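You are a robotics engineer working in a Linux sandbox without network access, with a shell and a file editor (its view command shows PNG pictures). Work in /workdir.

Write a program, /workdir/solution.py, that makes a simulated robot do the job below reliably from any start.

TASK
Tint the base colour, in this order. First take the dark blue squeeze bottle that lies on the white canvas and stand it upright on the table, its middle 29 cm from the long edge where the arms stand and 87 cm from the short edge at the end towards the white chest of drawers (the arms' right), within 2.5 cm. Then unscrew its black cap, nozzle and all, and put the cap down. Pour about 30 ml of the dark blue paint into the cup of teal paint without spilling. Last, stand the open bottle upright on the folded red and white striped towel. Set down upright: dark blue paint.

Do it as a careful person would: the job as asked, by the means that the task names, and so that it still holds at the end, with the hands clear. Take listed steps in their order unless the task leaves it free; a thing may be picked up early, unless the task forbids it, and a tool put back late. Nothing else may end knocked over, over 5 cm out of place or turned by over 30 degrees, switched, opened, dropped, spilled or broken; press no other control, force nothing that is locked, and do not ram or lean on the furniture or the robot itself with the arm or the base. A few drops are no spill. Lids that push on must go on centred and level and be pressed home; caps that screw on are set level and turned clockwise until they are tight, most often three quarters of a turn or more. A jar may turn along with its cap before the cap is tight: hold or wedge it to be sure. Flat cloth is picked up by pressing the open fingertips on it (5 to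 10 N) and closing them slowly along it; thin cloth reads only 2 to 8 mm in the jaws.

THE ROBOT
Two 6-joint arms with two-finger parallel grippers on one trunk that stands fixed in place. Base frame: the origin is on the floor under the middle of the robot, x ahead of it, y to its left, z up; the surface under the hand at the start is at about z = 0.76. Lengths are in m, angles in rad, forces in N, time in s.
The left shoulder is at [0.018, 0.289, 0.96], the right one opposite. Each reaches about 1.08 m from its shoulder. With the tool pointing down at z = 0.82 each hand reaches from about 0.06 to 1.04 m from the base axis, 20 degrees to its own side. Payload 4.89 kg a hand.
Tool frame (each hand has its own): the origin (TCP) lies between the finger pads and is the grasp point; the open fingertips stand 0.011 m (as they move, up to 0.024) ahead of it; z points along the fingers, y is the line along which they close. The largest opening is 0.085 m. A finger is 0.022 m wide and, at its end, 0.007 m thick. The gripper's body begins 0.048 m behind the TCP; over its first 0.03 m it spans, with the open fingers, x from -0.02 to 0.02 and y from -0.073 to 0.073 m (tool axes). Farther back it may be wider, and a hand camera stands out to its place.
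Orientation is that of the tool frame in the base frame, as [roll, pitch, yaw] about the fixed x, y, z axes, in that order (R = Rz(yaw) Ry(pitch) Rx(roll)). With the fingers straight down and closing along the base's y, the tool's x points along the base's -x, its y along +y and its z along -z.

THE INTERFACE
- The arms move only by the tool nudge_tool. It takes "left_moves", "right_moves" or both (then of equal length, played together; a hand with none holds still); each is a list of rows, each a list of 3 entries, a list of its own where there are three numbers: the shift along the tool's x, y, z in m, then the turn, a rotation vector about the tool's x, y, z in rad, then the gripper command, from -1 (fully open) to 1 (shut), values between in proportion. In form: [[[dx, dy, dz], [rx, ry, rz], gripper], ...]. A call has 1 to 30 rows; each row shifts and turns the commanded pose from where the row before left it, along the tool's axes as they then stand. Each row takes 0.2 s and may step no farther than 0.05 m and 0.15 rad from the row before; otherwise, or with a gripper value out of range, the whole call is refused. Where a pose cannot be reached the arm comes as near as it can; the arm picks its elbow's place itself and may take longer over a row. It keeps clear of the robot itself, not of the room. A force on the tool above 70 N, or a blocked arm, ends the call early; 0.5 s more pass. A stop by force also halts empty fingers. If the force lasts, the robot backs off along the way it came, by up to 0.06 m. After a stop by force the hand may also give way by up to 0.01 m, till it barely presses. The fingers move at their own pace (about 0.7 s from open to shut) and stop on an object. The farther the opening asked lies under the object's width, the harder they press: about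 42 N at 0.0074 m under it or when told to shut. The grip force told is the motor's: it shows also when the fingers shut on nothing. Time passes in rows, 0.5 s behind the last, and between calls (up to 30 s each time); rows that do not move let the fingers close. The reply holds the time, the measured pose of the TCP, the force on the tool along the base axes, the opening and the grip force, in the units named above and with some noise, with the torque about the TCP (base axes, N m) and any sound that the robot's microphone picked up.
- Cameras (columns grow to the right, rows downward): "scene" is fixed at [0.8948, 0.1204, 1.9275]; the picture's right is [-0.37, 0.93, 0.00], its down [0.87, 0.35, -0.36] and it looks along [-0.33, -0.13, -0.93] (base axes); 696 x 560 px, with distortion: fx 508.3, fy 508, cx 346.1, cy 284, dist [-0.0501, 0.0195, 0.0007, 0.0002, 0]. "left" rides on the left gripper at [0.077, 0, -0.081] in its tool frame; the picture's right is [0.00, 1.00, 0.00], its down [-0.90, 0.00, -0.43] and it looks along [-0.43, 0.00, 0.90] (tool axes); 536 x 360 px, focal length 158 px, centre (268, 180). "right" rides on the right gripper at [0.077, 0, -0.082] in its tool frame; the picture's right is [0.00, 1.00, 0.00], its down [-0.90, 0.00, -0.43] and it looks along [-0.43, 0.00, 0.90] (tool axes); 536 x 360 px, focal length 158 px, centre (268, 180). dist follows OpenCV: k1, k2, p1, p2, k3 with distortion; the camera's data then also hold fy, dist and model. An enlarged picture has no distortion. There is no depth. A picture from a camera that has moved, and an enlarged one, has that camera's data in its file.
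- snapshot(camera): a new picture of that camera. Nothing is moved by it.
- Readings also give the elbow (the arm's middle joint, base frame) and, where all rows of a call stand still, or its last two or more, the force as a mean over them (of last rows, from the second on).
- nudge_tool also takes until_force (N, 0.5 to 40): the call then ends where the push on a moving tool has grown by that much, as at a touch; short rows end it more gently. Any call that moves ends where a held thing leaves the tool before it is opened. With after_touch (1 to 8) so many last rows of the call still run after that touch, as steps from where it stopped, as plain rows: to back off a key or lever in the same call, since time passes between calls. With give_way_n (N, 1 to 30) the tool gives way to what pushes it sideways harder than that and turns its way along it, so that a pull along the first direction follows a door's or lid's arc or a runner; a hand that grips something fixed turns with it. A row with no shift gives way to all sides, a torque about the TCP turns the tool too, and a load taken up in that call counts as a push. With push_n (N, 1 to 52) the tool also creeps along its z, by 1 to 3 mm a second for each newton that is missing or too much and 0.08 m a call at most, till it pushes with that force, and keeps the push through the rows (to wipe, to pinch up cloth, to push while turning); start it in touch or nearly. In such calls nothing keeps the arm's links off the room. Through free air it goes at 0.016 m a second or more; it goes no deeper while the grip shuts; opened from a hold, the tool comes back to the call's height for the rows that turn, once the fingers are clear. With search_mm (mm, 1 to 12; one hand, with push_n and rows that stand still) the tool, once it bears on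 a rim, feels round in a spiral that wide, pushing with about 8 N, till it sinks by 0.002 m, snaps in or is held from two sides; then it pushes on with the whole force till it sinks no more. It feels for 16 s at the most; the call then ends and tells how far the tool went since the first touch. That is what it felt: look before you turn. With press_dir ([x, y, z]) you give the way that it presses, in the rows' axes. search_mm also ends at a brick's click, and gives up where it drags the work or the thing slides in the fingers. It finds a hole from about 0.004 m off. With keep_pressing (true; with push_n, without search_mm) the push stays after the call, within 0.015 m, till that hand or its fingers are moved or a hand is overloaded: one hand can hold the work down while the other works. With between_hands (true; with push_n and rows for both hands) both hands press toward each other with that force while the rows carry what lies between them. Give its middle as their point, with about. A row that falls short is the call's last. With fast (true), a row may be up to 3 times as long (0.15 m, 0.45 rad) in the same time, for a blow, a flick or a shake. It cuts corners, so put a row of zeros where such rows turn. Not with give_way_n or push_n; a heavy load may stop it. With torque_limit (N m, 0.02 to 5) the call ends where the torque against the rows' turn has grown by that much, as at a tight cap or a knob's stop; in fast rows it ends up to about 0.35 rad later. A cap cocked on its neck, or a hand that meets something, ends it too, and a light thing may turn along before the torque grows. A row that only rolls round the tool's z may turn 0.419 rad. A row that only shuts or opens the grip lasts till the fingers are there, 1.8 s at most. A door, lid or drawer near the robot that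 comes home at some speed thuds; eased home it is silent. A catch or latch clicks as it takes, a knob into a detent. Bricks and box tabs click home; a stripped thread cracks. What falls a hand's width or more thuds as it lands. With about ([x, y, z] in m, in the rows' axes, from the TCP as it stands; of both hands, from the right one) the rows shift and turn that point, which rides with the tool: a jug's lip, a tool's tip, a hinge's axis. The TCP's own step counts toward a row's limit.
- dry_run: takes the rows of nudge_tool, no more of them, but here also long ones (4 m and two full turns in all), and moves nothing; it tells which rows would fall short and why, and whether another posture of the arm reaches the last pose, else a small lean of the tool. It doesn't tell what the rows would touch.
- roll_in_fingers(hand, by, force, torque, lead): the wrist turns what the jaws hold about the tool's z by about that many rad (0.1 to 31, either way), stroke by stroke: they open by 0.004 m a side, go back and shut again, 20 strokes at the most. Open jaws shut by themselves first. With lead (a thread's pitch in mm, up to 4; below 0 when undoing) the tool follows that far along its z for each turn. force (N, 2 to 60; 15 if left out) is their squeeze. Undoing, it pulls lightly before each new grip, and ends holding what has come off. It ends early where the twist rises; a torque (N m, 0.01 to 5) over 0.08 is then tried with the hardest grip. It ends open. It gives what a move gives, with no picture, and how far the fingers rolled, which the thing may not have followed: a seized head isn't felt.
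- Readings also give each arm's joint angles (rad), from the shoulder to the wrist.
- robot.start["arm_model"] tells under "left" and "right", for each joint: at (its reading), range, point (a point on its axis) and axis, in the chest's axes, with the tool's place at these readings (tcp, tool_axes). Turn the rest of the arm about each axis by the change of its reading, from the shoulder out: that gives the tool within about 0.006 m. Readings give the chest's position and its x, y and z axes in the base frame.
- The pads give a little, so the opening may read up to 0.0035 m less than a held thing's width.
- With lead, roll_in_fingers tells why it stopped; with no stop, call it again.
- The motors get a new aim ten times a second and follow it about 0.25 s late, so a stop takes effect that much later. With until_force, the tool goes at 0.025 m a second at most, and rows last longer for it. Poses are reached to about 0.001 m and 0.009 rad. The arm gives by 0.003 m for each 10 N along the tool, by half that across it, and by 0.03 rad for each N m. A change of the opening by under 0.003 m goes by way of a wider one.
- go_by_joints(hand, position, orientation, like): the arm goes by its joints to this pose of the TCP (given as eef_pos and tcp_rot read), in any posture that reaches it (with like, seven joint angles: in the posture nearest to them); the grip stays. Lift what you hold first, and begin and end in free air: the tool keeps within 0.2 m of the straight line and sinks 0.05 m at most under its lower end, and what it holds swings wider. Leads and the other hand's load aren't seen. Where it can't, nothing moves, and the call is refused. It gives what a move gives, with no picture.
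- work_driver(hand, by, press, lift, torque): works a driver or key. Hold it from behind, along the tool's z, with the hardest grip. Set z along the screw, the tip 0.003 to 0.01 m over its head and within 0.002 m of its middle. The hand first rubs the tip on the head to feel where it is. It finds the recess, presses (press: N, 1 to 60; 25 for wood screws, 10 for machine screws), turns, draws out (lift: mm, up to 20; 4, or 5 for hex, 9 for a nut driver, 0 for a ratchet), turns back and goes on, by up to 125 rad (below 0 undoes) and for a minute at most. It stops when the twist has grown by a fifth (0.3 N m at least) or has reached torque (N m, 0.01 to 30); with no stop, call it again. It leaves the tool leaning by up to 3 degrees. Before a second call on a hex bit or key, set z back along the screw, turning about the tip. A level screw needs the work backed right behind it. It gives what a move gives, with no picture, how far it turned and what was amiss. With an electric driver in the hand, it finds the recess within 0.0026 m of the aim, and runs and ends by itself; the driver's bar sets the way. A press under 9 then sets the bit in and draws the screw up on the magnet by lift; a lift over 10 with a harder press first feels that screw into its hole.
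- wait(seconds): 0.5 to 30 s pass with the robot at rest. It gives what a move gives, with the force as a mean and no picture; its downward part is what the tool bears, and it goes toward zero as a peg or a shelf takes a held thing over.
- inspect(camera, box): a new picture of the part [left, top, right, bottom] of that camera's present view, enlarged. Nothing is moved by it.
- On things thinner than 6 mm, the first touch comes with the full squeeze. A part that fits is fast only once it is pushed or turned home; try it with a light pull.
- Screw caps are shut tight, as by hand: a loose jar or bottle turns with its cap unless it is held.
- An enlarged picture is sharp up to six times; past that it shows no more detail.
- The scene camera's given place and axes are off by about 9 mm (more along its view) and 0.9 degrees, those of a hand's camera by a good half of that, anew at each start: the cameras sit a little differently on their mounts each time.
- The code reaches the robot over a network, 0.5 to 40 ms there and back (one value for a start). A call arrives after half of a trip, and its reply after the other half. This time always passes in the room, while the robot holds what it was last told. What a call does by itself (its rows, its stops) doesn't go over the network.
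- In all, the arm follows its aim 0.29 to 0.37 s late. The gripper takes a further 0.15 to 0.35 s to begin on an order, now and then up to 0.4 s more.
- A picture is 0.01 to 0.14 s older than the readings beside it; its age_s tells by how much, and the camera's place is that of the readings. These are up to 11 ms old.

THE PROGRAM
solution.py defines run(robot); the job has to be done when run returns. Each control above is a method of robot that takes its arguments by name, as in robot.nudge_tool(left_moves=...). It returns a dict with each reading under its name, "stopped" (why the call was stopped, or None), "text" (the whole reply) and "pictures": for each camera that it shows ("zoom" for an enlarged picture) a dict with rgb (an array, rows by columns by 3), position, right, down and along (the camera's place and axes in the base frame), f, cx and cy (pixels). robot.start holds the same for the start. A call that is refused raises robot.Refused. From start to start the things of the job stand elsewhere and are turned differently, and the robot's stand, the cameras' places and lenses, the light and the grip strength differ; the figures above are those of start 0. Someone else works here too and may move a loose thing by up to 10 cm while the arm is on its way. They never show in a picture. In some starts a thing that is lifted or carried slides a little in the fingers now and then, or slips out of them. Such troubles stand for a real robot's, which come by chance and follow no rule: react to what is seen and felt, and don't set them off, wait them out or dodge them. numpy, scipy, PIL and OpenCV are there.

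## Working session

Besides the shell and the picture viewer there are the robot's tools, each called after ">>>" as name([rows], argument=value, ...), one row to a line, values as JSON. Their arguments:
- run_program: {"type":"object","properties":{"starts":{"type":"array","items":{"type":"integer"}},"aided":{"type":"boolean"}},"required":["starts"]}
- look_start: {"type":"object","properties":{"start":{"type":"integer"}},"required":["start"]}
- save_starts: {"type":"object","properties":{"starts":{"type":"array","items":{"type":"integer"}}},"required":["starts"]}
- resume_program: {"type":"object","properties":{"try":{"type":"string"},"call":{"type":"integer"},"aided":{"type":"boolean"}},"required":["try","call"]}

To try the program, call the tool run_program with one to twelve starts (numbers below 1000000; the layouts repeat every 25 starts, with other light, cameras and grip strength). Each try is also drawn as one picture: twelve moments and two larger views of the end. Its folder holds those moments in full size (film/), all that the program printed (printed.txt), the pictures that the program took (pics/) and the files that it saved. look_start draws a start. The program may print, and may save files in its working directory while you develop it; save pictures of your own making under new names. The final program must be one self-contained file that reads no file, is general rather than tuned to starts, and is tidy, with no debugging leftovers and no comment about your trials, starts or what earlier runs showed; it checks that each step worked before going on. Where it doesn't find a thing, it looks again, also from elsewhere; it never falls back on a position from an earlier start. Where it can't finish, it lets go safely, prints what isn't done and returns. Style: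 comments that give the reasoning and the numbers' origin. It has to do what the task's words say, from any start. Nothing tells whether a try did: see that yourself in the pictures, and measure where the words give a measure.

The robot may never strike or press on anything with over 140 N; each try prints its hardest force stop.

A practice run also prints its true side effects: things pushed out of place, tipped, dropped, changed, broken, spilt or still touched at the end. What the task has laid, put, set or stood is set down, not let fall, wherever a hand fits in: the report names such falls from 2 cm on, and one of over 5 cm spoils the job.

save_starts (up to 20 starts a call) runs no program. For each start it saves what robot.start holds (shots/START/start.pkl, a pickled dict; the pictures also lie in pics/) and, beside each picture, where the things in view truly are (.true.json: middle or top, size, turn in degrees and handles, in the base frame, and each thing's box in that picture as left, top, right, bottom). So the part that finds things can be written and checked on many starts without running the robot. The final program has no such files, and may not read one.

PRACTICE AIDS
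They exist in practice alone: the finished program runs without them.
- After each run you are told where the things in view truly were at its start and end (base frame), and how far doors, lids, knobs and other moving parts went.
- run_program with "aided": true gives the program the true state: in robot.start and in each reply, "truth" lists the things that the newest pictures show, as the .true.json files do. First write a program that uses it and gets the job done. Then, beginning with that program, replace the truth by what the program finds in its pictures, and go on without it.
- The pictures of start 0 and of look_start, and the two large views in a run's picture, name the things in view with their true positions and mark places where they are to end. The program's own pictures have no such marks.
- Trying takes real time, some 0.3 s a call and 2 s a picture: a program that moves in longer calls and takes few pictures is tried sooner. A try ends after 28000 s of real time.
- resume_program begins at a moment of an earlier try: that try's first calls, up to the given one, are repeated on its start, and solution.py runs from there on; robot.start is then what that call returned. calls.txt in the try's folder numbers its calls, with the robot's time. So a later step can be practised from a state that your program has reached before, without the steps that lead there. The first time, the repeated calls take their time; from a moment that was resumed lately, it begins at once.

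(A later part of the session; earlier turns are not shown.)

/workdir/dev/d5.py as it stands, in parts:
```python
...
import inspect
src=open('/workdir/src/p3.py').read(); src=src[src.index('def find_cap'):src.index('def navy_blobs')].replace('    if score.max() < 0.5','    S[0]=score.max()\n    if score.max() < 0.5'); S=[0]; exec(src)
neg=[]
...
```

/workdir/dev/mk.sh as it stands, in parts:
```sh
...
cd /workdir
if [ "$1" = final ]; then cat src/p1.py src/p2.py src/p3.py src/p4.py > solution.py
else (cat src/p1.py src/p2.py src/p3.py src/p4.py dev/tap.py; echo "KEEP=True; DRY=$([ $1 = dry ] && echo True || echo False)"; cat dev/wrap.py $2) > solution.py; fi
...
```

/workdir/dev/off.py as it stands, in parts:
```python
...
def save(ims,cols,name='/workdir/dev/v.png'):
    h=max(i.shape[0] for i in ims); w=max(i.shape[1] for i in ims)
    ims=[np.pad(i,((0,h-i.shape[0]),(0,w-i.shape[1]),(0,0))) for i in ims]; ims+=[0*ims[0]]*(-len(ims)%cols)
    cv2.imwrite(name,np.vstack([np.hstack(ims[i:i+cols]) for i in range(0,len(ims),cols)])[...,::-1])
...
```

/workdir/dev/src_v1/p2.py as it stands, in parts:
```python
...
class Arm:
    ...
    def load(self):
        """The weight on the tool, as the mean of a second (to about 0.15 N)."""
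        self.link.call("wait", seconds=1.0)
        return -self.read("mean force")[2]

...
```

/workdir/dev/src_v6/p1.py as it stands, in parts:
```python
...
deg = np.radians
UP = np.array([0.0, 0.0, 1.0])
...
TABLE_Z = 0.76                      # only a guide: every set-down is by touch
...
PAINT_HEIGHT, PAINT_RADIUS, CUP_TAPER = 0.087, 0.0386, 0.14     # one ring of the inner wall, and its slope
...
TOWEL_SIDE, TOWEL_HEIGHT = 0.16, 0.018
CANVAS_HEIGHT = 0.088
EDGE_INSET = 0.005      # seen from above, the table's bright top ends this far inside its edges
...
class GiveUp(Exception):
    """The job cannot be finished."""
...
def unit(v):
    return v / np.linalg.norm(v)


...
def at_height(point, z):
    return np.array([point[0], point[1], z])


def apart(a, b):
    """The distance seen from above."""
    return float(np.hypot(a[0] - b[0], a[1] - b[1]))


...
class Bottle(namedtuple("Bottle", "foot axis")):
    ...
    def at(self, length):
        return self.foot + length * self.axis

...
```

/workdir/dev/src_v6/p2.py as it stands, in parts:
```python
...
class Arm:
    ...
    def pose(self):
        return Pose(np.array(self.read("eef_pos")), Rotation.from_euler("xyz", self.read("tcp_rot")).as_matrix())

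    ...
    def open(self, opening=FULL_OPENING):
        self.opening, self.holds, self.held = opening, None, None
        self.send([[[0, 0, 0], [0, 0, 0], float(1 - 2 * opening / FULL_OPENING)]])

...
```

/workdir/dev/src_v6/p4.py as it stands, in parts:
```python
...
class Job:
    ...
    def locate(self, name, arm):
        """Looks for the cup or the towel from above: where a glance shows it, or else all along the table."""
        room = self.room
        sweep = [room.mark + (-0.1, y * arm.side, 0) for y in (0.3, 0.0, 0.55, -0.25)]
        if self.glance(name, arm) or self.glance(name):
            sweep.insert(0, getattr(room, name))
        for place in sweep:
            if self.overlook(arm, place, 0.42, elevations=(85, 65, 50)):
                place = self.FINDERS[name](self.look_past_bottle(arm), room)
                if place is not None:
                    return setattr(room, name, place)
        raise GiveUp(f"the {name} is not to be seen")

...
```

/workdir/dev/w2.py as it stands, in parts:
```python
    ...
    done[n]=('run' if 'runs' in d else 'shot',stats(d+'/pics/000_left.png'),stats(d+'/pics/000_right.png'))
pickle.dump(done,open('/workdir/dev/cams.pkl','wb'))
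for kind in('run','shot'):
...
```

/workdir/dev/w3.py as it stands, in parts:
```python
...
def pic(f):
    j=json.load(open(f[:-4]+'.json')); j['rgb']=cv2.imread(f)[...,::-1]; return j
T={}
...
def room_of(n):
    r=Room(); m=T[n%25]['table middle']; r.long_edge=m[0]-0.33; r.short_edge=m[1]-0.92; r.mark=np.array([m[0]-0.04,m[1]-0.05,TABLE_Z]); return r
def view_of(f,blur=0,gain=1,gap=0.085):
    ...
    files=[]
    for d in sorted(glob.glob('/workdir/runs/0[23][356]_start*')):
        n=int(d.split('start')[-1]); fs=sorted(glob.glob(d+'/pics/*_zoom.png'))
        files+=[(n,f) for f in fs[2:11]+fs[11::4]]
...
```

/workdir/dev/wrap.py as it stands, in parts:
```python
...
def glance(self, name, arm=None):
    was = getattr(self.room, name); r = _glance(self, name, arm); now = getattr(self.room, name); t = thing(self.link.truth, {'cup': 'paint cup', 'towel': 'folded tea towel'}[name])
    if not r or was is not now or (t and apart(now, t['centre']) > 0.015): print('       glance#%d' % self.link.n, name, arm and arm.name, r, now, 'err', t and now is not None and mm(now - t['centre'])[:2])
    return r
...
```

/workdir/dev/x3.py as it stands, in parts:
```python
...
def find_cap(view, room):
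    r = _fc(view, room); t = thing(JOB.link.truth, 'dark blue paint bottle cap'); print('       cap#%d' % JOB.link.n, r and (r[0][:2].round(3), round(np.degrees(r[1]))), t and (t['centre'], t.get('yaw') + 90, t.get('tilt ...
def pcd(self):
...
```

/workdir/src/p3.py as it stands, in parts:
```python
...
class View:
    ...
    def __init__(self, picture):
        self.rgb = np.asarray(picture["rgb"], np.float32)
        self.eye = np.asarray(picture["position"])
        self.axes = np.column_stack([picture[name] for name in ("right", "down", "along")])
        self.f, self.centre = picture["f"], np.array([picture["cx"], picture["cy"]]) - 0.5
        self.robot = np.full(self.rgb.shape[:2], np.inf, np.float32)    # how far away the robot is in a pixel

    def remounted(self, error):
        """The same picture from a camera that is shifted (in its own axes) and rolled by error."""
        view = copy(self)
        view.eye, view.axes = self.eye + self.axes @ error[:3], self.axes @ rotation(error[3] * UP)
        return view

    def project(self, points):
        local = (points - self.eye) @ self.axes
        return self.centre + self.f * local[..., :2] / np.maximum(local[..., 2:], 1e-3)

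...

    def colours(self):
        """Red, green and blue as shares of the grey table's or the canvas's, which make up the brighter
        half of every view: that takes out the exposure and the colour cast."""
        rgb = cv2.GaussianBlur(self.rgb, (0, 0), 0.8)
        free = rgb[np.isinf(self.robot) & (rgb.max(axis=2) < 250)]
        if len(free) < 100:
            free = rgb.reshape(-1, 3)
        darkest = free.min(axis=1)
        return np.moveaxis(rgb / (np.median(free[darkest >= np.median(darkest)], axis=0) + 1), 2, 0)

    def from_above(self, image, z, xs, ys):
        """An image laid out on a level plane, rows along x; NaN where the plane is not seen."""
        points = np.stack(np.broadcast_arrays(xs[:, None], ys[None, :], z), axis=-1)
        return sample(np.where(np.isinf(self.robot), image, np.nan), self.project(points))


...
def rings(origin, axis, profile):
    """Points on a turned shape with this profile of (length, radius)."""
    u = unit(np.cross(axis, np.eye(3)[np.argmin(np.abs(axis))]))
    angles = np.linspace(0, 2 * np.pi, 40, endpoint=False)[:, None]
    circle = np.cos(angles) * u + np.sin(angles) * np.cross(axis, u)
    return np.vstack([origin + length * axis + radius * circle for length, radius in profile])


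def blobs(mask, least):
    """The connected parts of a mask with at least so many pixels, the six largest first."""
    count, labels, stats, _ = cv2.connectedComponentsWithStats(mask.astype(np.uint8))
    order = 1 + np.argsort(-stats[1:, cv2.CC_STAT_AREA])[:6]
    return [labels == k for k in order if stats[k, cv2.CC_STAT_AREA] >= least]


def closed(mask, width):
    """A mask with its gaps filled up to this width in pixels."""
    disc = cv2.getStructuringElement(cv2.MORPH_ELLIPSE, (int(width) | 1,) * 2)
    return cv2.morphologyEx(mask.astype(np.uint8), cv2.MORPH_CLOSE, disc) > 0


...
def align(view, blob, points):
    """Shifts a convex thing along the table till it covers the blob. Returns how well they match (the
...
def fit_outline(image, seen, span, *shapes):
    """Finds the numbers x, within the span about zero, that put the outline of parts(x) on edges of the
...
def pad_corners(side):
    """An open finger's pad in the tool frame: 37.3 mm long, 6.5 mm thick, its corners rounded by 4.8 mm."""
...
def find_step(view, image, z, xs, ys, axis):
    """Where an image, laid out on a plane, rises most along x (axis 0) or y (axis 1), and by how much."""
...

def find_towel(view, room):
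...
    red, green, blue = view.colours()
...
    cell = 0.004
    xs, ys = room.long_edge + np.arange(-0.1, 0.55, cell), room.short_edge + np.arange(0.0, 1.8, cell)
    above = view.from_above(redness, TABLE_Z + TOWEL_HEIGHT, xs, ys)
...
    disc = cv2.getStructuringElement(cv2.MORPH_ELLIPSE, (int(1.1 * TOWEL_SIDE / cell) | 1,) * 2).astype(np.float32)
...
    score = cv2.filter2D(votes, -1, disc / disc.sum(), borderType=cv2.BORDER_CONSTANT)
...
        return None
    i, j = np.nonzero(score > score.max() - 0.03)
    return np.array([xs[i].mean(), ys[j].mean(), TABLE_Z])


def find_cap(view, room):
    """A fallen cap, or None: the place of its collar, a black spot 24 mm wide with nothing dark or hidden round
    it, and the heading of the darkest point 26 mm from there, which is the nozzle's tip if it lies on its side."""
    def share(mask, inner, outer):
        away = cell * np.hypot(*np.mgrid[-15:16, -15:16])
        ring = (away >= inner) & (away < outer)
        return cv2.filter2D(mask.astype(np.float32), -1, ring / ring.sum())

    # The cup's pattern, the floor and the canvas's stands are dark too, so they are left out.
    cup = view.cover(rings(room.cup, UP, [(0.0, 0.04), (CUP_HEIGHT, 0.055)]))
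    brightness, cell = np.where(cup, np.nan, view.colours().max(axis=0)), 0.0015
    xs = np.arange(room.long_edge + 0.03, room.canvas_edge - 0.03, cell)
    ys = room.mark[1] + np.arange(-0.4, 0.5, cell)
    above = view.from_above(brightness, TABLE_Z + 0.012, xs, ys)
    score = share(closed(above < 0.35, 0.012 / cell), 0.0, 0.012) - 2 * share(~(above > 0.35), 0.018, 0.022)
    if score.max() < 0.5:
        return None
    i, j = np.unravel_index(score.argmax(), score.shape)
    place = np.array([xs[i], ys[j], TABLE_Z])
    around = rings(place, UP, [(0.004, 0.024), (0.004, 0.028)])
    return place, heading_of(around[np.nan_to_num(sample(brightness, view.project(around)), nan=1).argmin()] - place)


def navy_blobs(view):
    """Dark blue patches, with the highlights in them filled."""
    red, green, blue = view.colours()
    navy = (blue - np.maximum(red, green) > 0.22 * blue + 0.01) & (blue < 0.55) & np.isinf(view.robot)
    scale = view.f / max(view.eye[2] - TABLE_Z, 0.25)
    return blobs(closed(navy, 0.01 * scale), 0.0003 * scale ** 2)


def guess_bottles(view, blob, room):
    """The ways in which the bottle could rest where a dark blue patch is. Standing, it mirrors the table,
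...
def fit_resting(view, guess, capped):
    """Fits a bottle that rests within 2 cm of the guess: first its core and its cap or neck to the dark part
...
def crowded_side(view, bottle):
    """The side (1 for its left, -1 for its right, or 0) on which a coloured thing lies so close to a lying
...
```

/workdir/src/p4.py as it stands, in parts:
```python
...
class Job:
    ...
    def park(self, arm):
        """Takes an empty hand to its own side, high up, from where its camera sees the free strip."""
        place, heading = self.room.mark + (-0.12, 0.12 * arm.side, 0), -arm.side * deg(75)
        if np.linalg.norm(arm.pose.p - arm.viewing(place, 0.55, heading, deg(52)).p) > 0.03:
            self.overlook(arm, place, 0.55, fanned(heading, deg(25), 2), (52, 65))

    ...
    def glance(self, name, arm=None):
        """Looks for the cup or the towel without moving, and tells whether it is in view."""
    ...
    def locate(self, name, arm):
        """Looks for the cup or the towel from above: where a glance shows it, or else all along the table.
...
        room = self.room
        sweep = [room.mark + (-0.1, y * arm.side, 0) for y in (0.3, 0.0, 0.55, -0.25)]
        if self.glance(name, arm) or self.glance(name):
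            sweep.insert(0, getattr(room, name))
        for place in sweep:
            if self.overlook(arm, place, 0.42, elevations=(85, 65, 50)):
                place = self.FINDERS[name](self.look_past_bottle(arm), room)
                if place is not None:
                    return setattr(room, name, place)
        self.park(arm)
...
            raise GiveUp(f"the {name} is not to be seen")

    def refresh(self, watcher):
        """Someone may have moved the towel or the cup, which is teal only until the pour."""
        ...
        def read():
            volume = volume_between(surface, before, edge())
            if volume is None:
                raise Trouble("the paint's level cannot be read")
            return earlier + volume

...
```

```bash
cd /workdir; python3 - <<'E'
import re
s=open('src/p3.py').read()
a=s.index('def find_towel'); b=s.index('def find_cap')
s=s[:a]+'''def find_towel(view, room):
    """Its red stripes, 36 mm apart, are merged; a disc of the towel's area is then slid over them. A soft
    picture leaves the thin stripes pale, so what counts is that they are redder than what is beside them."""
    red, green, blue = view.colours()
    redness = np.maximum(red - np.maximum(green, blue) - np.abs(green - blue), 0) / (red + 0.2)     # brown has none
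    cell = 0.004
    xs, ys = room.long_edge + np.arange(-0.1, 0.55, cell), room.short_edge + np.arange(0.0, 1.8, cell)
    above = view.from_above(redness, TABLE_Z + TOWEL_HEIGHT, xs, ys)
    stripes = cv2.morphologyEx(np.nan_to_num(above), cv2.MORPH_TOPHAT, np.ones((9, 9))) > 0.08
    disc = cv2.getStructuringElement(cv2.MORPH_ELLIPSE, (int(1.1 * TOWEL_SIDE / cell) | 1,) * 2).astype(np.float32)
    votes = np.where(closed(stripes, 0.05 / cell), 1.0, np.where(np.isnan(above), 0.0, -1.0))
    score = cv2.filter2D(votes, -1, disc / disc.sum(), borderType=cv2.BORDER_CONSTANT)
    if score.max() < 0.35:          # in full view it scores about 0.7, anything else under 0.15
        return None
    i, j = np.nonzero(score > score.max() - 0.03)
    return np.array([xs[i].mean(), ys[j].mean(), TABLE_Z])


'''+s[b:]
open('src/p3.py','w').write(s)
s=open('src/p4.py').read()
old='''        """Looks for the cup or the towel from above: where a glance shows it, or else all along the table."""
'''
new='''        """Looks for the cup or the towel from above: where a glance shows it, or else all along the table.
        If this hand's camera does not make it out, the hand clears the view for the other two."""
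'''
assert old in s; s=s.replace(old,new)
old='''        raise GiveUp(f"the {name} is not to be seen")

    def refresh'''
new='''        self.park(arm)
        if not (self.glance(name) or self.glance(name, arm.other)):
            raise GiveUp(f"the {name} is not to be seen")

    def refresh'''
assert old in s; s=s.replace(old,new)
open('src/p4.py','w').write(s)
E
cat > dev/w5.py <<'E'
__name__='x'
exec(open('/workdir/dev/w3.py').read())
cams=pickle.load(open('/workdir/dev/cams.pkl','rb'))
def variants(n,c):
    b,_,s,_=cams[n][c]; sig=0.4/s if s<0.9 else 0.2; add=np.sqrt(max(1.25**2-sig**2,0))
    return [(0,1),(add,232/b),(add,135/b),(0,232/b)]
def cup_match(view,room,cup):
    red, green, blue = view.colours()
    teal = (np.minimum(green, blue) - red > 0.15 * green) & (green > 0.2) & (blue < 1.2 * green)
    teal &= np.isinf(view.robot)
    paint = rings(TABLE_Z * UP, UP, [(0.003, PAINT_RADIUS - CUP_TAPER * PAINT_HEIGHT), (PAINT_HEIGHT, PAINT_RADIUS)])
    scale = view.f / max(view.eye[2] - TABLE_Z, 0.25); best=0
    for blob in blobs(closed(teal, 0.012 * scale), 0.0005 * scale ** 2):
        match, shift = align(view, blob, paint)
        if apart(shift,cup)<0.04: best=max(best,match)
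    return best
R={}
def note(k,var,val,f): R.setdefault(k,[[] for _ in range(4)])[var].append((val,f))
part=int(sys.argv[1])
for d in sorted(glob.glob('/workdir/runs/0[23][356]_start*'))[part::2]:
    n=int(d.split('start')[-1]); fs=sorted(glob.glob(d+'/pics/*_zoom.png')); room=room_of(n); t=T[n%25]
    room.canvas_edge=room.mark[0]+0.12
    js=[json.load(open(f[:-4]+'.json')) for f in fs]
    def aimed(place,dist,z=TABLE_Z):
        for f,j in zip(fs[:22],js):
            if abs(j['f']-158)<1 and np.linalg.norm(np.array(j['position'])+dist*np.array(j['along'])-at_height(place,z))<0.03: return f
    for var in range(4):
        for c,f in((1,fs[0]),(2,fs[1])):
            v=view_of(f,*variants(n,c)[var]); pose=v.pose; v.robot[:]=np.inf
            pads = [pad_corners(side) @ pose.R.T + pose.p for side in (-1, 1)]
            sil = np.clip(v.colours().max(axis=0), 0.5, 0.65)[..., None].repeat(3, axis=2) * 1000 - 500
            e, sc = fit_outline(sil, np.isinf(v.robot), (0.012, 0.012, 0.02, deg(1.5)), lambda x: [v.remounted(x).project(p) for p in pads])
            note('mount score >0.2',var,sc,f)
            if c==2: mount=e
            if var==0: R[('m',n,c)]=e
            else: note('mount change mm',var,1000*np.abs(e-R[('m',n,c)])[:3].max(),f)
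        def V(f): return view_of(f,*variants(n,2)[var]).remounted(mount)
        v=V(fs[2]); p,r=find_step(v,np.log(v.colours()[2]+0.05),TABLE_Z,0.42+np.arange(-0.22,0.2,0.002),-0.3+np.arange(-0.2,0.2,0.01),0)
        note('long rise >0.5',var,r,fs[2]); note('long err mm',var,1000*(p-EDGE_INSET-room.long_edge),fs[2])
        v=V(fs[3]); p,r=find_step(v,np.log(v.colours()[2]+0.05),TABLE_Z,room.long_edge+0.14+np.arange(-0.12,0.06,0.01),-0.68+np.arange(-0.4,0.1,0.002),1)
        note('short rise >0.5',var,r,fs[3]); note('short err mm',var,1000*(p-EDGE_INSET-room.short_edge),fs[3])
        f=aimed(room.mark+(0.2,-0.05,0),0.43)
        if f:
            v=V(f); x,y=room.mark[:2]+(0.2,-0.05)
            p,r=find_step(v,v.colours().mean(axis=0)**2,TABLE_Z+CANVAS_HEIGHT,x+np.arange(-0.2,0.1,0.002),y+np.arange(-0.3,0.3,0.01),0)
            note('canvas rise >0.2',var,r,f); note('canvas x-mark mm',var,1000*(p-room.mark[0]),f); room.canvas_edge=p
            k=fs.index(f)+1; v=V(fs[k]); b=t['dark blue paint bottle']
            gs=[g for g in (guess_bottles(v,bl,room) for bl in navy_blobs(v)) if g and apart(g[-1].at(0.05),b)<0.04]
            note('bottle guessed',var,float(bool(gs)),fs[k])
            if gs and js[k+1]['f']>200:
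                v=V(fs[k+1]); fits=list(filter(None,(fit_resting(v,g,True) for g in gs[0])))
                note('bottle evidence',var,max([x[0] for x in fits]+[0]),fs[k+1])
                if fits:
                    bb=max(fits,key=lambda x:x[0])[1]; note('bottle err mm',var,1000*apart(bb.at(0.061),b),fs[k+1]); note('crowded',var,crowded_side(v,bb),fs[k+1])
        f=aimed(t['paint cup'],0.42)
        if f: note('cup match >0.7',var,cup_match(V(f),room,t['paint cup']),f)
pickle.dump({k:v for k,v in R.items() if isinstance(k,str)},open(f'/workdir/dev/mg{part}.pkl','wb'))
E
cat > dev/w6.py <<'E'
import pickle,numpy as np
a,b=(pickle.load(open(f'/workdir/dev/mg{p}.pkl','rb')) for p in(0,1))
for k in a:
    print(k)
    for var,name in enumerate(('as is','soft bright','soft dark','bright')):
        L=sorted(a[k][var]+b[k][var])
        if L: print('   ',name.ljust(12),len(L),np.percentile([x[0] for x in L],[0,5,50,95,100]).round(2),L[0][1][14:])
E
(timeout 560 python3 dev/w5.py 0 & timeout 560 python3 dev/w5.py 1; wait); python3 dev/w6.py
```

```text
Traceback (most recent call last):
  File "/workdir/dev/w5.py", line 28, in <module>
    for c,f in((1,fs[0]),(2,fs[1])):
                            ~~^^^
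IndexError: list index out of range
Traceback (most recent call last):
  File "/workdir/dev/w6.py", line 2, in <module>
    a,b=(pickle.load(open(f'/workdir/dev/mg{p}.pkl','rb')) for p in(0,1))
    ^^^
  File "/workdir/dev/w6.py", line 2, in <genexpr>
    a,b=(pickle.load(open(f'/workdir/dev/mg{p}.pkl','rb')) for p in(0,1))
                     ~~~~^^^^^^^^^^^^^^^^^^^^^^^^^^^^^^^^
FileNotFoundError: [Errno 2] No such file or directory: '/workdir/dev/mg0.pkl'
```

```bash
cd /workdir; sed -i "s/^    room.canvas_edge=room.mark\[0\]+0.12/    if len(fs)<30: continue\n    room.canvas_edge=room.mark[0]+0.12/" dev/w5.py; (timeout 500 python3 dev/w5.py 0); python3 dev/w6.py
```

```text
mount score >0.2
    as is        82 [0.33 0.35 0.38 0.43 0.45] 035_start610/pics/003_zoom.png
    soft bright  82 [0.26 0.32 0.35 0.4  0.42] 025_start204/pics/007_zoom.png
    soft dark    82 [0.32 0.34 0.36 0.42 0.43] 035_start610/pics/003_zoom.png
    bright       82 [0.28 0.33 0.38 0.43 0.45] 025_start204/pics/007_zoom.png
long rise >0.5
    as is        41 [0.84 0.86 0.94 1.1  1.16] 035_start610/pics/009_zoom.png
    soft bright  41 [0.66 0.77 0.83 0.92 0.93] 033_start442/pics/009_zoom.png
    soft dark    41 [0.66 0.75 0.81 0.9  0.91] 033_start442/pics/009_zoom.png
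    bright       41 [0.86 0.87 0.97 1.15 1.22] 033_start442/pics/009_zoom.png
long err mm
    as is        41 [-4.64 -2.68  0.55  3.74  4.15] 035_start602/pics/009_zoom.png
    soft bright  41 [-5.72 -3.6   0.2   3.48  3.95] 035_start602/pics/009_zoom.png
    soft dark    41 [-5.67 -3.6   0.23  3.5   3.94] 035_start602/pics/009_zoom.png
    bright       41 [-5.22 -3.13  0.52  3.61  4.09] 035_start602/pics/009_zoom.png
short rise >0.5
    as is        41 [0.71 0.74 0.82 0.93 0.98] 035_start606/pics/011_zoom.png
    soft bright  41 [0.62 0.64 0.69 0.75 0.75] 033_start442/pics/011_zoom.png
    soft dark    41 [0.61 0.62 0.68 0.74 0.74] 033_start442/pics/011_zoom.png
    bright       41 [0.71 0.73 0.82 0.94 0.98] 035_start606/pics/011_zoom.png
short err mm
    as is        41 [-0.92 -0.63  2.82  5.15  6.49] 026_start303/pics/011_zoom.png
    soft bright  41 [-1.12 -0.88  2.52  4.82  5.57] 033_start439/pics/011_zoom.png
    soft dark    41 [-1.06 -1.03  2.66  4.83  5.58] 033_start439/pics/011_zoom.png
    bright       41 [-0.75 -0.71  2.76  5.15  6.49] 033_start441/pics/011_zoom.png
mount change mm
    soft bright  82 [0.03 0.06 0.12 0.43 2.18] 033_start448/pics/007_zoom.png
    soft dark    82 [0.01 0.03 0.08 0.16 0.24] 035_start610/pics/007_zoom.png
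    bright       82 [0.   0.   0.02 0.34 5.2 ] 026_start310/pics/003_zoom.png
```

```bash
cd /workdir; grep -n "def viewing" -A14 src/p2.py; python3 - <<'E'
s=open('/workdir/dev/w5.py').read()
s=s.replace("np.linalg.norm(np.array(j['position'])+dist*np.array(j['along'])-at_height(place,z))<0.03","abs(np.linalg.norm(np.array(j['position'])-at_height(place,z))-dist)<0.015 and unit(at_height(place,z)-j['position'])@j['along']>0.95 and abs(unit(at_height(place,z)-j['position'])@j['right'])<0.06").replace("zip(fs[:22],js)","zip(fs[5:22],js[5:22])")
open('/workdir/dev/w5.py','w').write(s)
E
(timeout 560 python3 dev/w5.py 0 & timeout 560 python3 dev/w5.py 1; wait); python3 dev/w6.py | grep -A4 -E "^(canvas|bottle|cup|crowded)"
```

```text
275:    def viewing(self, target, distance, heading, elevation):
276-        """The tool pose from which the camera sees a point 7 degrees off its axis, away from the fingers."""
277-        R = pointing(heading, elevation + self.CAMERA_TILT - deg(7))
278-        eye = target + distance * (UP * np.sin(elevation) - flat(heading) * np.cos(elevation))
279-        return Pose(eye - R @ self.CAMERA, R)
280-
281-    def pixels(self, points):
282-        """Where points are in the camera's present picture."""
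283-        in_tool = (points - self.pose.p) @ self.pose.R
284-        return self.first_view.remounted(self.mount).project(in_tool @ self.first_pose.R.T + self.first_pose.p)
285-
286-    # ---- moves
287-
288-    def send(self, rows, **options):
289-        reply = self.link.call("nudge_tool", **{f"{self.name}_moves": rows}, **options)
canvas rise >0.2
    as is        41 [0.9  0.93 1.07 1.28 1.35] 035_start606/pics/019_zoom.png
    soft bright  41 [0.5  0.54 0.74 1.18 1.24] 035_start605/pics/019_zoom.png
    soft dark    41 [0.67 0.76 0.9  1.03 1.05] 026_start300/pics/020_zoom.png
    bright       41 [0.53 0.59 0.82 1.3  1.41] 035_start605/pics/019_zoom.png
canvas x-mark mm
    as is        41 [129.25 131.65 133.65 135.82 137.91] 035_start605/pics/019_zoom.png
    soft bright  41 [126.72 129.47 132.12 134.93 136.77] 035_start605/pics/019_zoom.png
    soft dark    41 [129.42 131.79 133.88 136.09 139.5 ] 035_start605/pics/019_zoom.png
    bright       41 [127.14 130.47 132.44 135.   136.53] 035_start605/pics/019_zoom.png
bottle guessed
    as is        41 [1. 1. 1. 1. 1.] 025_start201/pics/020_zoom.png
    soft bright  41 [1. 1. 1. 1. 1.] 025_start201/pics/020_zoom.png
    soft dark    41 [1. 1. 1. 1. 1.] 025_start201/pics/020_zoom.png
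    bright       41 [1. 1. 1. 1. 1.] 025_start201/pics/020_zoom.png
cup match >0.7
    as is        35 [0.85 0.85 0.86 0.87 0.87] 035_start606/pics/027_zoom.png
    soft bright  35 [0.   0.   0.83 0.85 0.86] 026_start304/pics/027_zoom.png
    soft dark    35 [0.82 0.82 0.83 0.85 0.86] 026_start300/pics/027_zoom.png
    bright       35 [0.   0.   0.86 0.87 0.87] 026_start304/pics/027_zoom.png
--
bottle evidence
    as is        39 [0.65 1.1  1.25 1.37 1.53] 033_start437/pics/022_zoom.png
    soft bright  39 [0.   0.   1.11 1.24 1.28] 025_start201/pics/021_zoom.png
    soft dark    39 [0.   0.   1.19 1.3  1.52] 025_start201/pics/021_zoom.png
    bright       39 [0.   0.71 1.15 1.28 1.3 ] 025_start204/pics/021_zoom.png
bottle err mm
    as is        39 [ 0.36  0.56  2.34 10.   42.75] 035_start603/pics/022_zoom.png
    soft bright  35 [ 0.13  0.47  2.39  8.17 45.82] 035_start603/pics/022_zoom.png
    soft dark    36 [ 0.06  0.45  2.24  4.96 43.06] 035_start603/pics/022_zoom.png
    bright       38 [ 0.37  0.55  2.41  9.99 24.52] 035_start603/pics/022_zoom.png
crowded
    as is        39 [-1.   0.8  1.   1.   1. ] 025_start204/pics/021_zoom.png
    soft bright  35 [-1.   0.4  1.   1.   1. ] 025_start207/pics/021_zoom.png
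    soft dark    36 [-1.  1.  1.  1.  1.] 025_start204/pics/021_zoom.png
    bright       38 [-1.   0.7  1.   1.   1. ] 025_start209/pics/021_zoom.png
```

```bash
cd /workdir; cat > dev/w7.py <<'E'
__name__='x'
exec(open('/workdir/dev/w3.py').read())
cams=pickle.load(open('/workdir/dev/cams.pkl','rb'))
def variants(n,c):
    b,_,s,_=cams[n][c]; sig=0.4/s if s<0.9 else 0.2; add=np.sqrt(max(1.25**2-sig**2,0))
    return [(0,1),(add,232/b),(add,135/b),(0,232/b)]
a,b=(pickle.load(open(f'/workdir/dev/mg{p}.pkl','rb')) for p in(0,1))
ims=[]
for k,lim in(('cup match >0.7',0.7),('bottle evidence',0.6)):
  for var in range(4):
    for val,f in sorted(a[k][var]+b[k][var]):
        if val<lim:
            n=int(f.split('start')[1].split('/')[0]); v=view_of(f,*variants(n,2)[var]); rgb=v.rgb[np.isinf(v.robot)]
            print(k,var,val,f[14:],np.round(variants(n,2)[var],2),'sat share',(rgb.max(axis=1)>=250).mean().round(2))
            if var==1: ims.append(v.rgb.astype(np.uint8))
for val,f in sorted(a['bottle err mm'][0]+b['bottle err mm'][0])[-4:]: print(val,f)
ims.append(pic('/workdir/runs/035_start603/pics/022_zoom.png')['rgb'])
save([cv2.resize(i,None,fx=0.75,fy=0.75) for i in ims[:3]+ims[-6:]],3)
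E
python3 dev/w7.py; sed -n 14,50p runs/035_start603/calls.txt | tr '\n' ';'
```

```text
cup match >0.7 1 0 026_start304/pics/027_zoom.png [1.23 1.45] sat share 0.21
cup match >0.7 1 0 026_start306/pics/027_zoom.png [0.86 1.28] sat share 0.15
cup match >0.7 1 0 033_start441/pics/026_zoom.png [0.65 1.32] sat share 0.26
cup match >0.7 1 0 033_start444/pics/026_zoom.png [0.76 1.47] sat share 0.31
cup match >0.7 3 0 026_start304/pics/027_zoom.png [0.   1.45] sat share 0.21
cup match >0.7 3 0 026_start306/pics/027_zoom.png [0.   1.28] sat share 0.15
cup match >0.7 3 0 033_start441/pics/026_zoom.png [0.   1.32] sat share 0.26
cup match >0.7 3 0 033_start444/pics/026_zoom.png [0.   1.47] sat share 0.31
bottle evidence 1 0 025_start201/pics/021_zoom.png [1.03 1.38] sat share 0.2
bottle evidence 1 0 025_start204/pics/021_zoom.png [0.94 1.42] sat share 0.14
bottle evidence 1 0 025_start209/pics/021_zoom.png [0.98 1.23] sat share 0.12
bottle evidence 1 0 033_start437/pics/022_zoom.png [0.98 1.35] sat share 0.41
bottle evidence 2 0 025_start201/pics/021_zoom.png [1.03 0.8 ] sat share 0.0
bottle evidence 2 0 025_start207/pics/021_zoom.png [1.17 0.71] sat share 0.0
bottle evidence 2 0 025_start209/pics/021_zoom.png [0.98 0.71] sat share 0.0
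bottle evidence 3 0 025_start204/pics/021_zoom.png [0.   1.42] sat share 0.14
9.502818311451641 /workdir/runs/025_start207/pics/021_zoom.png
9.685504750548343 /workdir/runs/025_start209/pics/021_zoom.png
12.864853708902212 /workdir/runs/033_start437/pics/022_zoom.png
42.75249605468928 /workdir/runs/025_start204/pics/021_zoom.png
14 16.6 s nudge_tool;15 22.1 s nudge_tool;16 22.2 s inspect;17 23.2 s nudge_tool;18 23.2 s inspect;19 23.5 s inspect;20 24.3 s inspect;21 24.4 s inspect;22 27.5 s nudge_tool;23 27.5 s inspect;24 27.6 s inspect;25 27.6 s inspect;26 31.3 s nudge_tool;27 31.4 s inspect;28 32.7 s nudge_tool;29 34.5 s nudge_tool;30 36.4 s nudge_tool;31 38.0 s nudge_tool;32 39.6 s nudge_tool;33 44.9 s nudge_tool;34 44.9 s inspect;35 48.5 s nudge_tool;36 49.5 s nudge_tool;37 50.9 s nudge_tool;38 51.0 s inspect;39 51.2 s inspect;40 51.3 s inspect;41 53.2 s nudge_tool;42 53.2 s inspect;43 54.5 s nudge_tool;44 55.4 s nudge_tool;45 57.2 s nudge_tool;46 59.3 s nudge_tool;47 60.3 s nudge_tool;48 66.6 s nudge_tool;49 66.6 s inspect;50 73.5 s nudge_tool;
```

View /workdir/dev/v.png

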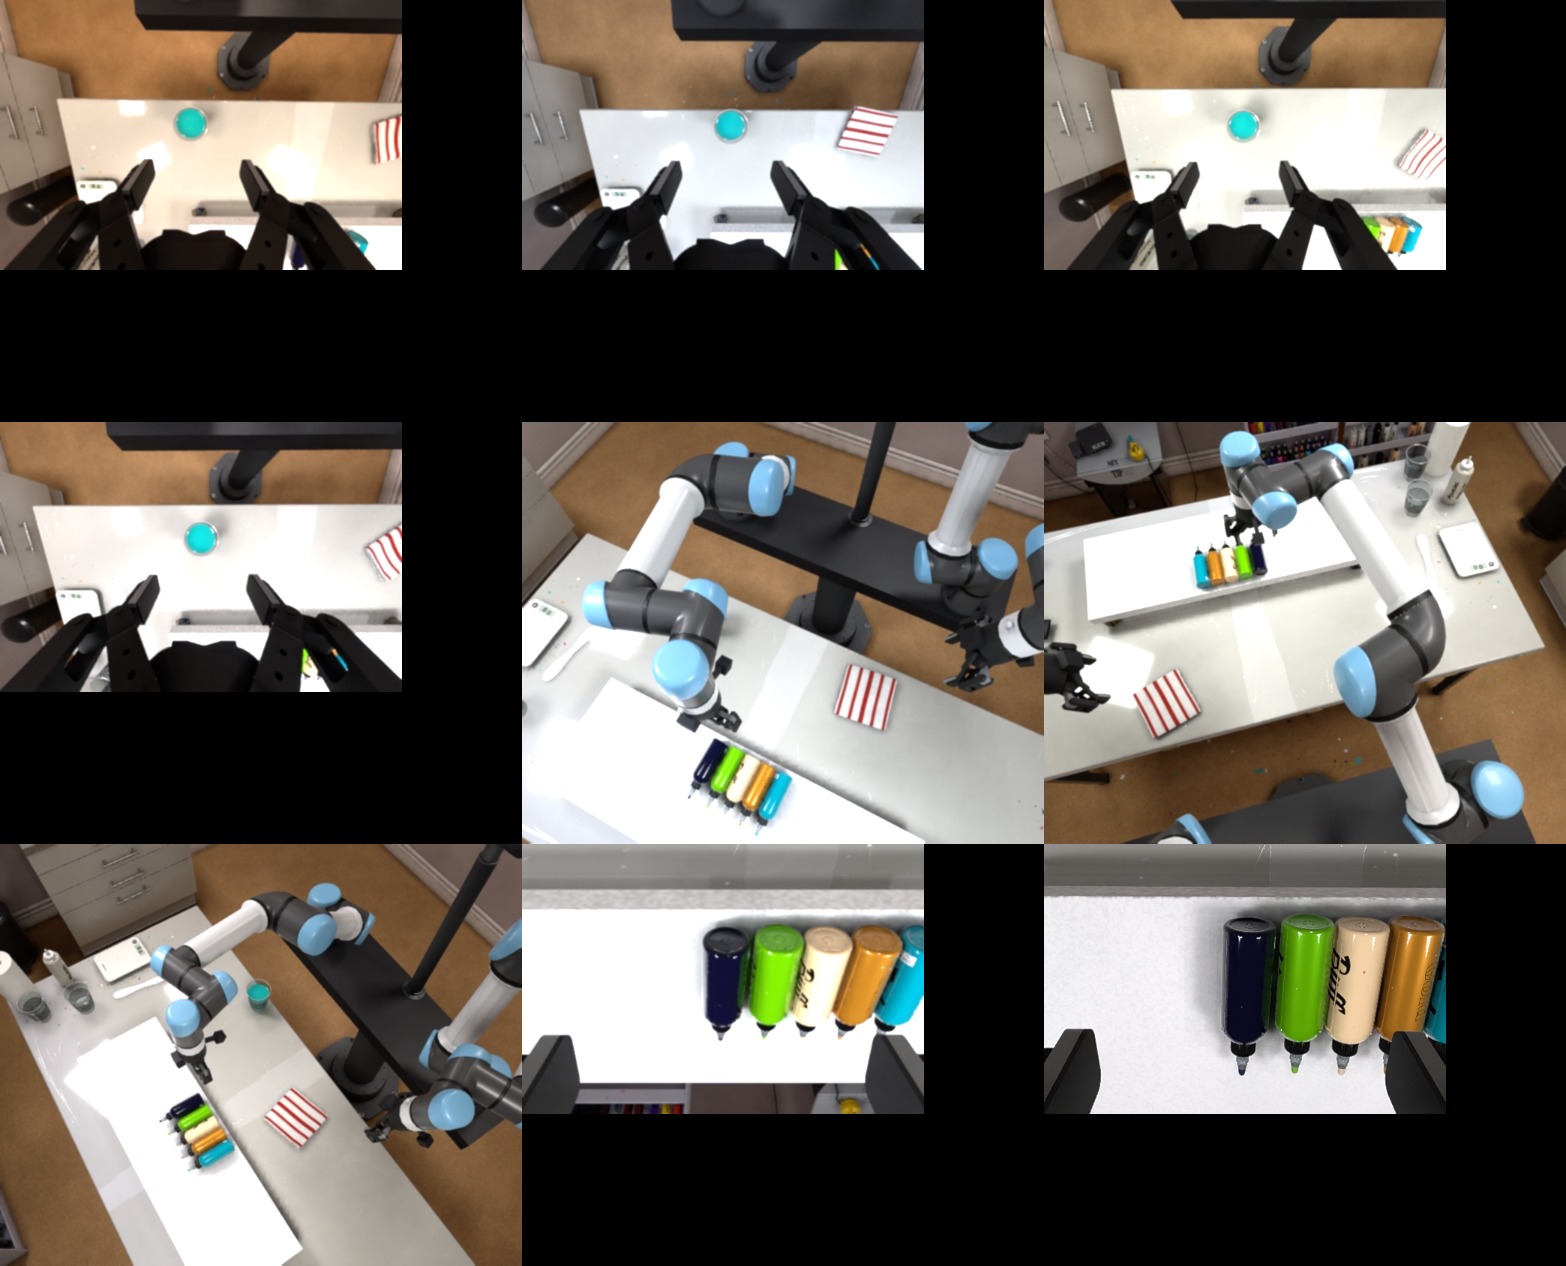

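```bash
cd /workdir; cat > dev/w8.py <<'E'
__name__='x'
exec(open('/workdir/dev/w3.py').read())
def ref(v,new):
    rgb = cv2.GaussianBlur(v.rgb, (0, 0), 0.8)
    free = rgb[np.isinf(v.robot) & (rgb.max(axis=2) < 250)]
    if len(free) < 100: free = rgb.reshape(-1, 3)
    d = free.min(axis=1)
    return np.median(free[d >= max(np.median(d), new*np.percentile(d,95))], axis=0)
for f,g in(('026_start304/pics/027',1.45),('026_start306/pics/027',1.28),('033_start441/pics/026',1.32),('033_start444/pics/026',1.47)):
    f='/workdir/runs/'+f+'_zoom.png'; v=view_of(f,0,g); print(ref(view_of(f),0)*g,ref(v,0),ref(v,0.6))
L=[]
for d in sorted(glob.glob('/workdir/runs/03[35]_start*')):
    for f in sorted(glob.glob(d+'/pics/*_zoom.png')):
        v=view_of(f); a,b=ref(v,0),ref(v,0.6); L.append((float(np.abs(b/a-1).max()),f,a,b))
L.sort(key=lambda x:-x[0]); c=np.array([x[0] for x in L]); print(len(L),[(t,int((c>t).sum())) for t in(0.01,0.03,0.1,0.2,0.5)])
big=[x for x in L if x[0]>0.05]; pick=big[::max(1,len(big)//12)][:12]
for x in pick: print(round(x[0],2),x[1][14:],x[2],x[3])
save([cv2.resize(pic(x[1])['rgb'],(335,225)) for x in pick],4)
E
python3 dev/w8.py
```

```text
[243.8836 220.6954 197.5124] [181.6484 137.298  116.2687] [239.8063 217.1192 194.1341]
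[227.2013 231.6692 236.4037] [167.7911 141.8905 137.952 ] [228.0078 232.2243 236.8296]
[247.7239 244.8807 231.6029] [184.032  151.9952 138.8396] [231.1014 227.8552 216.6282]
[253.4731 246.7462 241.5212] [185.5668 157.0546 153.3421] [231.6974 226.2394 221.7929]
1501 [(0.01, 354), (0.03, 264), (0.1, 73), (0.2, 33), (0.5, 2)]
0.61 033_start442/pics/104_zoom.png [119.9989 119.264  125.6409] [179.5323 191.6881 202.2286]
0.31 033_start439/pics/133_zoom.png [160.1008 156.7686 154.3246] [209.642  204.6181 199.4256]
0.21 033_start440/pics/116_zoom.png [160.0946 156.6323 146.3023] [192.7462 190.1265 177.0975]
0.15 035_start602/pics/132_zoom.png [171.9871 171.3206 168.3962] [197.3094 196.4702 192.9575]
0.12 035_start603/pics/208_zoom.png [199.2379 186.4269 179.7523] [216.4395 209.0267 201.9861]
0.1 035_start608/pics/154_zoom.png [197.4379 176.3742 168.4878] [210.8617 193.2454 186.099 ]
0.09 035_start611/pics/135_zoom.png [158.0755 143.1921 126.5248] [172.4872 155.656  136.7068]
0.08 033_start443/pics/151_zoom.png [188.3666 182.7583 160.9694] [200.7762 198.2041 174.5214]
0.08 035_start611/pics/012_zoom.png [156.6304 145.2514 125.8158] [166.0674 154.9545 135.3603]
0.07 035_start605/pics/011_zoom.png [154.0611 142.3021 130.9951] [164.9279 151.8425 139.2361]
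0.06 035_start607/pics/093_zoom.png [134.0286 132.8002 131.3865] [142.1676 140.6569 139.8196]
0.06 035_start611/pics/144_zoom.png [189.3879 176.9027 154.5733] [198.4057 185.4796 163.3347]
```

View /workdir/dev/v.png

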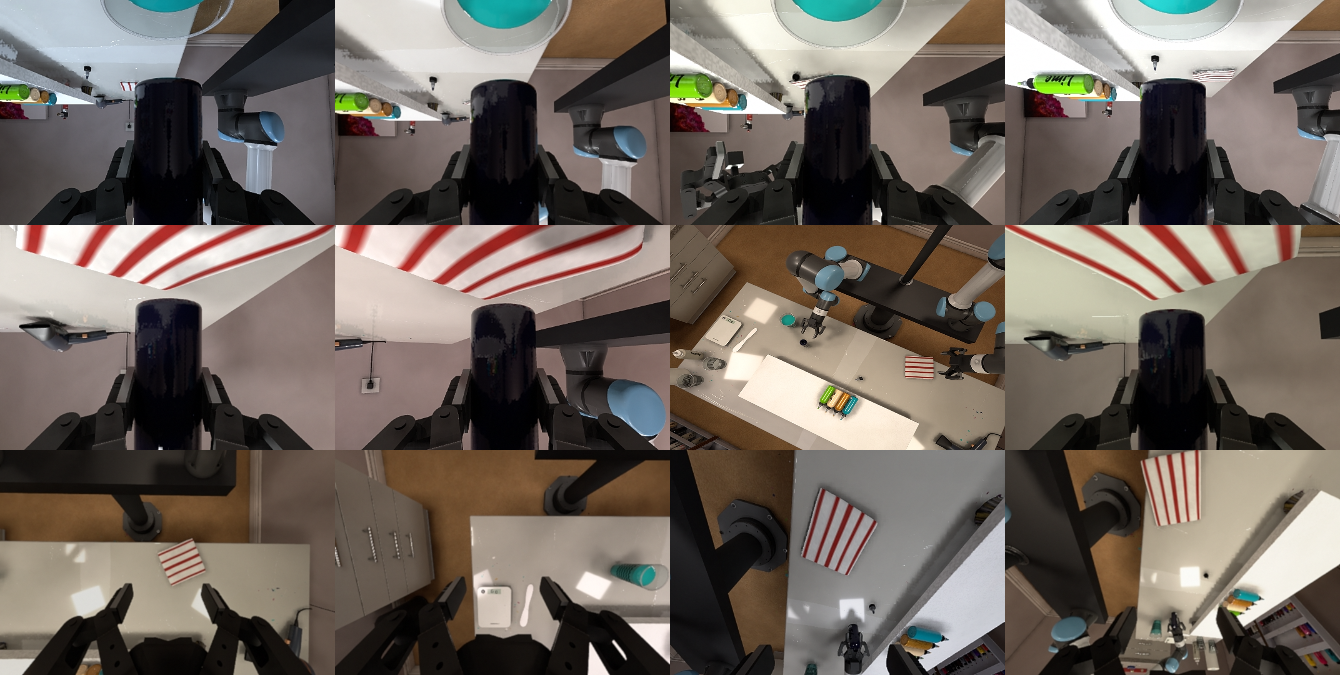

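```bash
cd /workdir; python3 - <<'E'
s=open('src/p3.py').read()
old=s[s.index('    def colours(self):'):s.index('    def from_above')]
new='''    def colours(self):
        """Red, green and blue as shares of the grey table's or the canvas's: that takes out the exposure and the
        colour cast. They are the brighter half of a view, less what is as dull as the floor and the walls."""
        rgb = cv2.GaussianBlur(self.rgb, (0, 0), 0.8)
        free = rgb[np.isinf(self.robot) & (rgb.max(axis=2) < 250)]
        if len(free) < 100:
            free = rgb.reshape(-1, 3)
        darkest = free.min(axis=1)
        grey = free[darkest >= max(np.median(darkest), 0.6 * np.percentile(darkest, 95))]
        return np.moveaxis(rgb / (np.median(grey, axis=0) + 1), 2, 0)

'''
s=s.replace(old,new); open('src/p3.py','w').write(s)
s=open('dev/w5.py').read(); s=s.replace("0[23][356]_start","0[23][356]_start").replace("    if len(fs)<30: continue","    if len(fs)<30 or '/025_' in d: continue"); open('dev/w5.py','w').write(s)
E
(timeout 560 python3 dev/w5.py 0 & timeout 560 python3 dev/w5.py 1; wait); python3 dev/w6.py | cut -c1-70; grep -l find_cap dev/*.py; dev/mk.sh final; wc -l solution.py; awk 'length>120' solution.py | wc -l; diff solution.py dev/solution_v6.py
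```

```text
mount score >0.2
    as is        70 [0.33 0.35 0.38 0.43 0.45] 035_start610/pics/003_z
    soft bright  70 [0.31 0.33 0.35 0.4  0.42] 035_start603/pics/003_z
    soft dark    70 [0.32 0.34 0.36 0.41 0.42] 035_start610/pics/003_z
    bright       70 [0.31 0.34 0.38 0.43 0.45] 035_start603/pics/003_z
long rise >0.5
    as is        35 [0.84 0.86 0.94 1.09 1.15] 035_start610/pics/009_z
    soft bright  35 [0.66 0.74 0.82 0.9  0.91] 033_start442/pics/009_z
    soft dark    35 [0.66 0.74 0.8  0.88 0.91] 033_start442/pics/009_z
    bright       35 [0.84 0.86 0.94 1.1  1.19] 035_start610/pics/009_z
long err mm
    as is        35 [-4.62 -2.82  0.84  3.55  4.06] 035_start602/pics/
    soft bright  35 [-5.64 -3.6   0.32  3.26  3.96] 035_start602/pics/
    soft dark    35 [-5.66 -3.6   0.31  2.93  3.94] 035_start602/pics/
    bright       35 [-4.64 -2.73  0.82  3.5   4.07] 035_start602/pics/
short rise >0.5
    as is        35 [0.71 0.73 0.81 0.92 0.97] 035_start606/pics/011_z
    soft bright  35 [0.61 0.64 0.68 0.73 0.74] 033_start442/pics/011_z
    soft dark    35 [0.61 0.62 0.67 0.73 0.74] 033_start442/pics/011_z
    bright       35 [0.71 0.72 0.8  0.92 0.97] 035_start606/pics/011_z
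short err mm
    as is        35 [-0.92 -0.67  2.82  5.13  6.5 ] 026_start303/pics/
    soft bright  35 [-1.12 -0.91  2.55  4.66  5.58] 033_start439/pics/
    soft dark    35 [-1.05 -1.03  2.66  4.65  5.59] 033_start439/pics/
    bright       35 [-0.73 -0.71  2.78  5.13  6.5 ] 033_start441/pics/
canvas rise >0.2
    as is        35 [0.9  0.93 1.06 1.3  1.35] 035_start606/pics/019_z
    soft bright  35 [0.5  0.53 0.74 1.2  1.24] 035_start605/pics/019_z
    soft dark    35 [0.67 0.75 0.9  1.03 1.05] 026_start300/pics/020_z
    bright       35 [0.53 0.57 0.82 1.29 1.41] 035_start605/pics/019_z
canvas x-mark mm
    as is        35 [129.25 131.33 133.68 136.29 137.91] 035_start605/
    soft bright  35 [126.72 129.26 132.29 135.05 136.77] 035_start605/
    soft dark    35 [129.42 131.39 134.06 136.64 139.5 ] 035_start605/
    bright       35 [127.14 130.16 133.02 135.32 136.53] 035_start605/
bottle guessed
    as is        35 [1. 1. 1. 1. 1.] 026_start300/pics/022_zoom.png
    soft bright  35 [1. 1. 1. 1. 1.] 026_start300/pics/022_zoom.png
    soft dark    35 [1. 1. 1. 1. 1.] 026_start300/pics/022_zoom.png
    bright       35 [1. 1. 1. 1. 1.] 026_start300/pics/022_zoom.png
bottle evidence
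    as is        35 [0.82 1.14 1.26 1.36 1.38] 033_start437/pics/022_z
    soft bright  35 [0.   0.71 1.14 1.25 1.28] 033_start437/pics/022_z
    soft dark    35 [1.13 1.15 1.2  1.29 1.3 ] 026_start306/pics/022_z
    bright       35 [0.66 1.07 1.19 1.29 1.32] 033_start437/pics/022_z
bottle err mm
    as is        35 [0.36 0.54 2.21 4.23 5.67] 035_start603/pics/022_z
    soft bright  34 [ 0.13  0.46  2.43  8.07 12.78] 035_start603/pics/
    soft dark    35 [0.06 0.44 2.2  4.19 6.18] 035_start603/pics/022_z
    bright       35 [ 0.37  0.54  2.21  4.83 12.67] 035_start603/pics/
crowded
    as is        35 [1. 1. 1. 1. 1.] 026_start300/pics/023_zoom.png
    soft bright  34 [-1.  1.  1.  1.  1.] 026_start309/pics/022_zoom.p
    soft dark    35 [1. 1. 1. 1. 1.] 026_start300/pics/023_zoom.png
    bright       35 [-1.  1.  1.  1.  1.] 033_start437/pics/022_zoom.p
cup match >0.7
    as is        30 [0.85 0.85 0.86 0.87 0.87] 035_start606/pics/027_z
    soft bright  30 [0.81 0.82 0.84 0.85 0.86] 026_start300/pics/027_z
    soft dark    30 [0.81 0.82 0.84 0.85 0.86] 026_start300/pics/027_z
    bright       30 [0.85 0.86 0.86 0.87 0.87] 035_start606/pics/027_z
mount change mm
    soft bright  70 [0.03 0.06 0.12 0.41 0.88] 033_start448/pics/007_z
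    soft dark    70 [0.01 0.03 0.08 0.16 0.24] 035_start610/pics/007_z
    bright       70 [0.   0.   0.01 0.24 5.08] 026_start310/pics/003_z
dev/d5.py
dev/solution_v6.py
dev/x3.py
1656 solution.py
0
605,606c605,606
<         """Red, green and blue as shares of the grey table's or the canvas's: that takes out the exposure and the
<         colour cast. They are the brighter half of a view, less what is as dull as the floor and the walls."""
---
>         """Red, green and blue as shares of the grey table's or the canvas's, which make up the brighter
>         half of every view: that takes out the exposure and the colour cast."""
612,613c612
<         grey = free[darkest >= max(np.median(darkest), 0.6 * np.percentile(darkest, 95))]
<         return np.moveaxis(rgb / (np.median(grey, axis=0) + 1), 2, 0)
---
>         return np.moveaxis(rgb / (np.median(free[darkest >= np.median(darkest)], axis=0) + 1), 2, 0)
804,805c803
<     """Its red stripes, 36 mm apart, are merged; a disc of the towel's area is then slid over them. A soft
<     picture leaves the thin stripes pale, so what counts is that they are redder than what is beside them."""
---
>     """Its red stripes, 36 mm apart, are merged; a disc of the towel's area is then slid over them."""
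807c805
<     redness = np.maximum(red - np.maximum(green, blue) - np.abs(green - blue), 0) / (red + 0.2)     # brown has none
---
>     stripes = (red - np.maximum(green, blue) > 0.3 * red) & (green - blue < 0.15 * red) & (red > 0.3)
810,811c808,809
<     above = view.from_above(redness, TABLE_Z + TOWEL_HEIGHT, xs, ys)
<     stripes = cv2.morphologyEx(np.nan_to_num(above), cv2.MORPH_TOPHAT, np.ones((9, 9))) > 0.08
---
>     above = view.from_above(stripes, TABLE_Z + TOWEL_HEIGHT, xs, ys)
>     towel = closed(above > 0.5, 0.05 / cell)
813c811
<     votes = np.where(closed(stripes, 0.05 / cell), 1.0, np.where(np.isnan(above), 0.0, -1.0))
---
>     votes = np.where(towel, 1.0, np.where(np.isnan(above), 0.0, -1.0))
815c813
<     if score.max() < 0.35:          # in full view it scores about 0.7, anything else under 0.15
---
>     if score.max() < 0.3:
1126,1127c1124
<         """Looks for the cup or the towel from above: where a glance shows it, or else all along the table.
<         If this hand's camera does not make it out, the hand clears the view for the other two."""
---
>         """Looks for the cup or the towel from above: where a glance shows it, or else all along the table."""
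1137,1139c1134
<         self.park(arm)
<         if not (self.glance(name) or self.glance(name, arm.other)):
<             raise GiveUp(f"the {name} is not to be seen")
---
>         raise GiveUp(f"the {name} is not to be seen")
```

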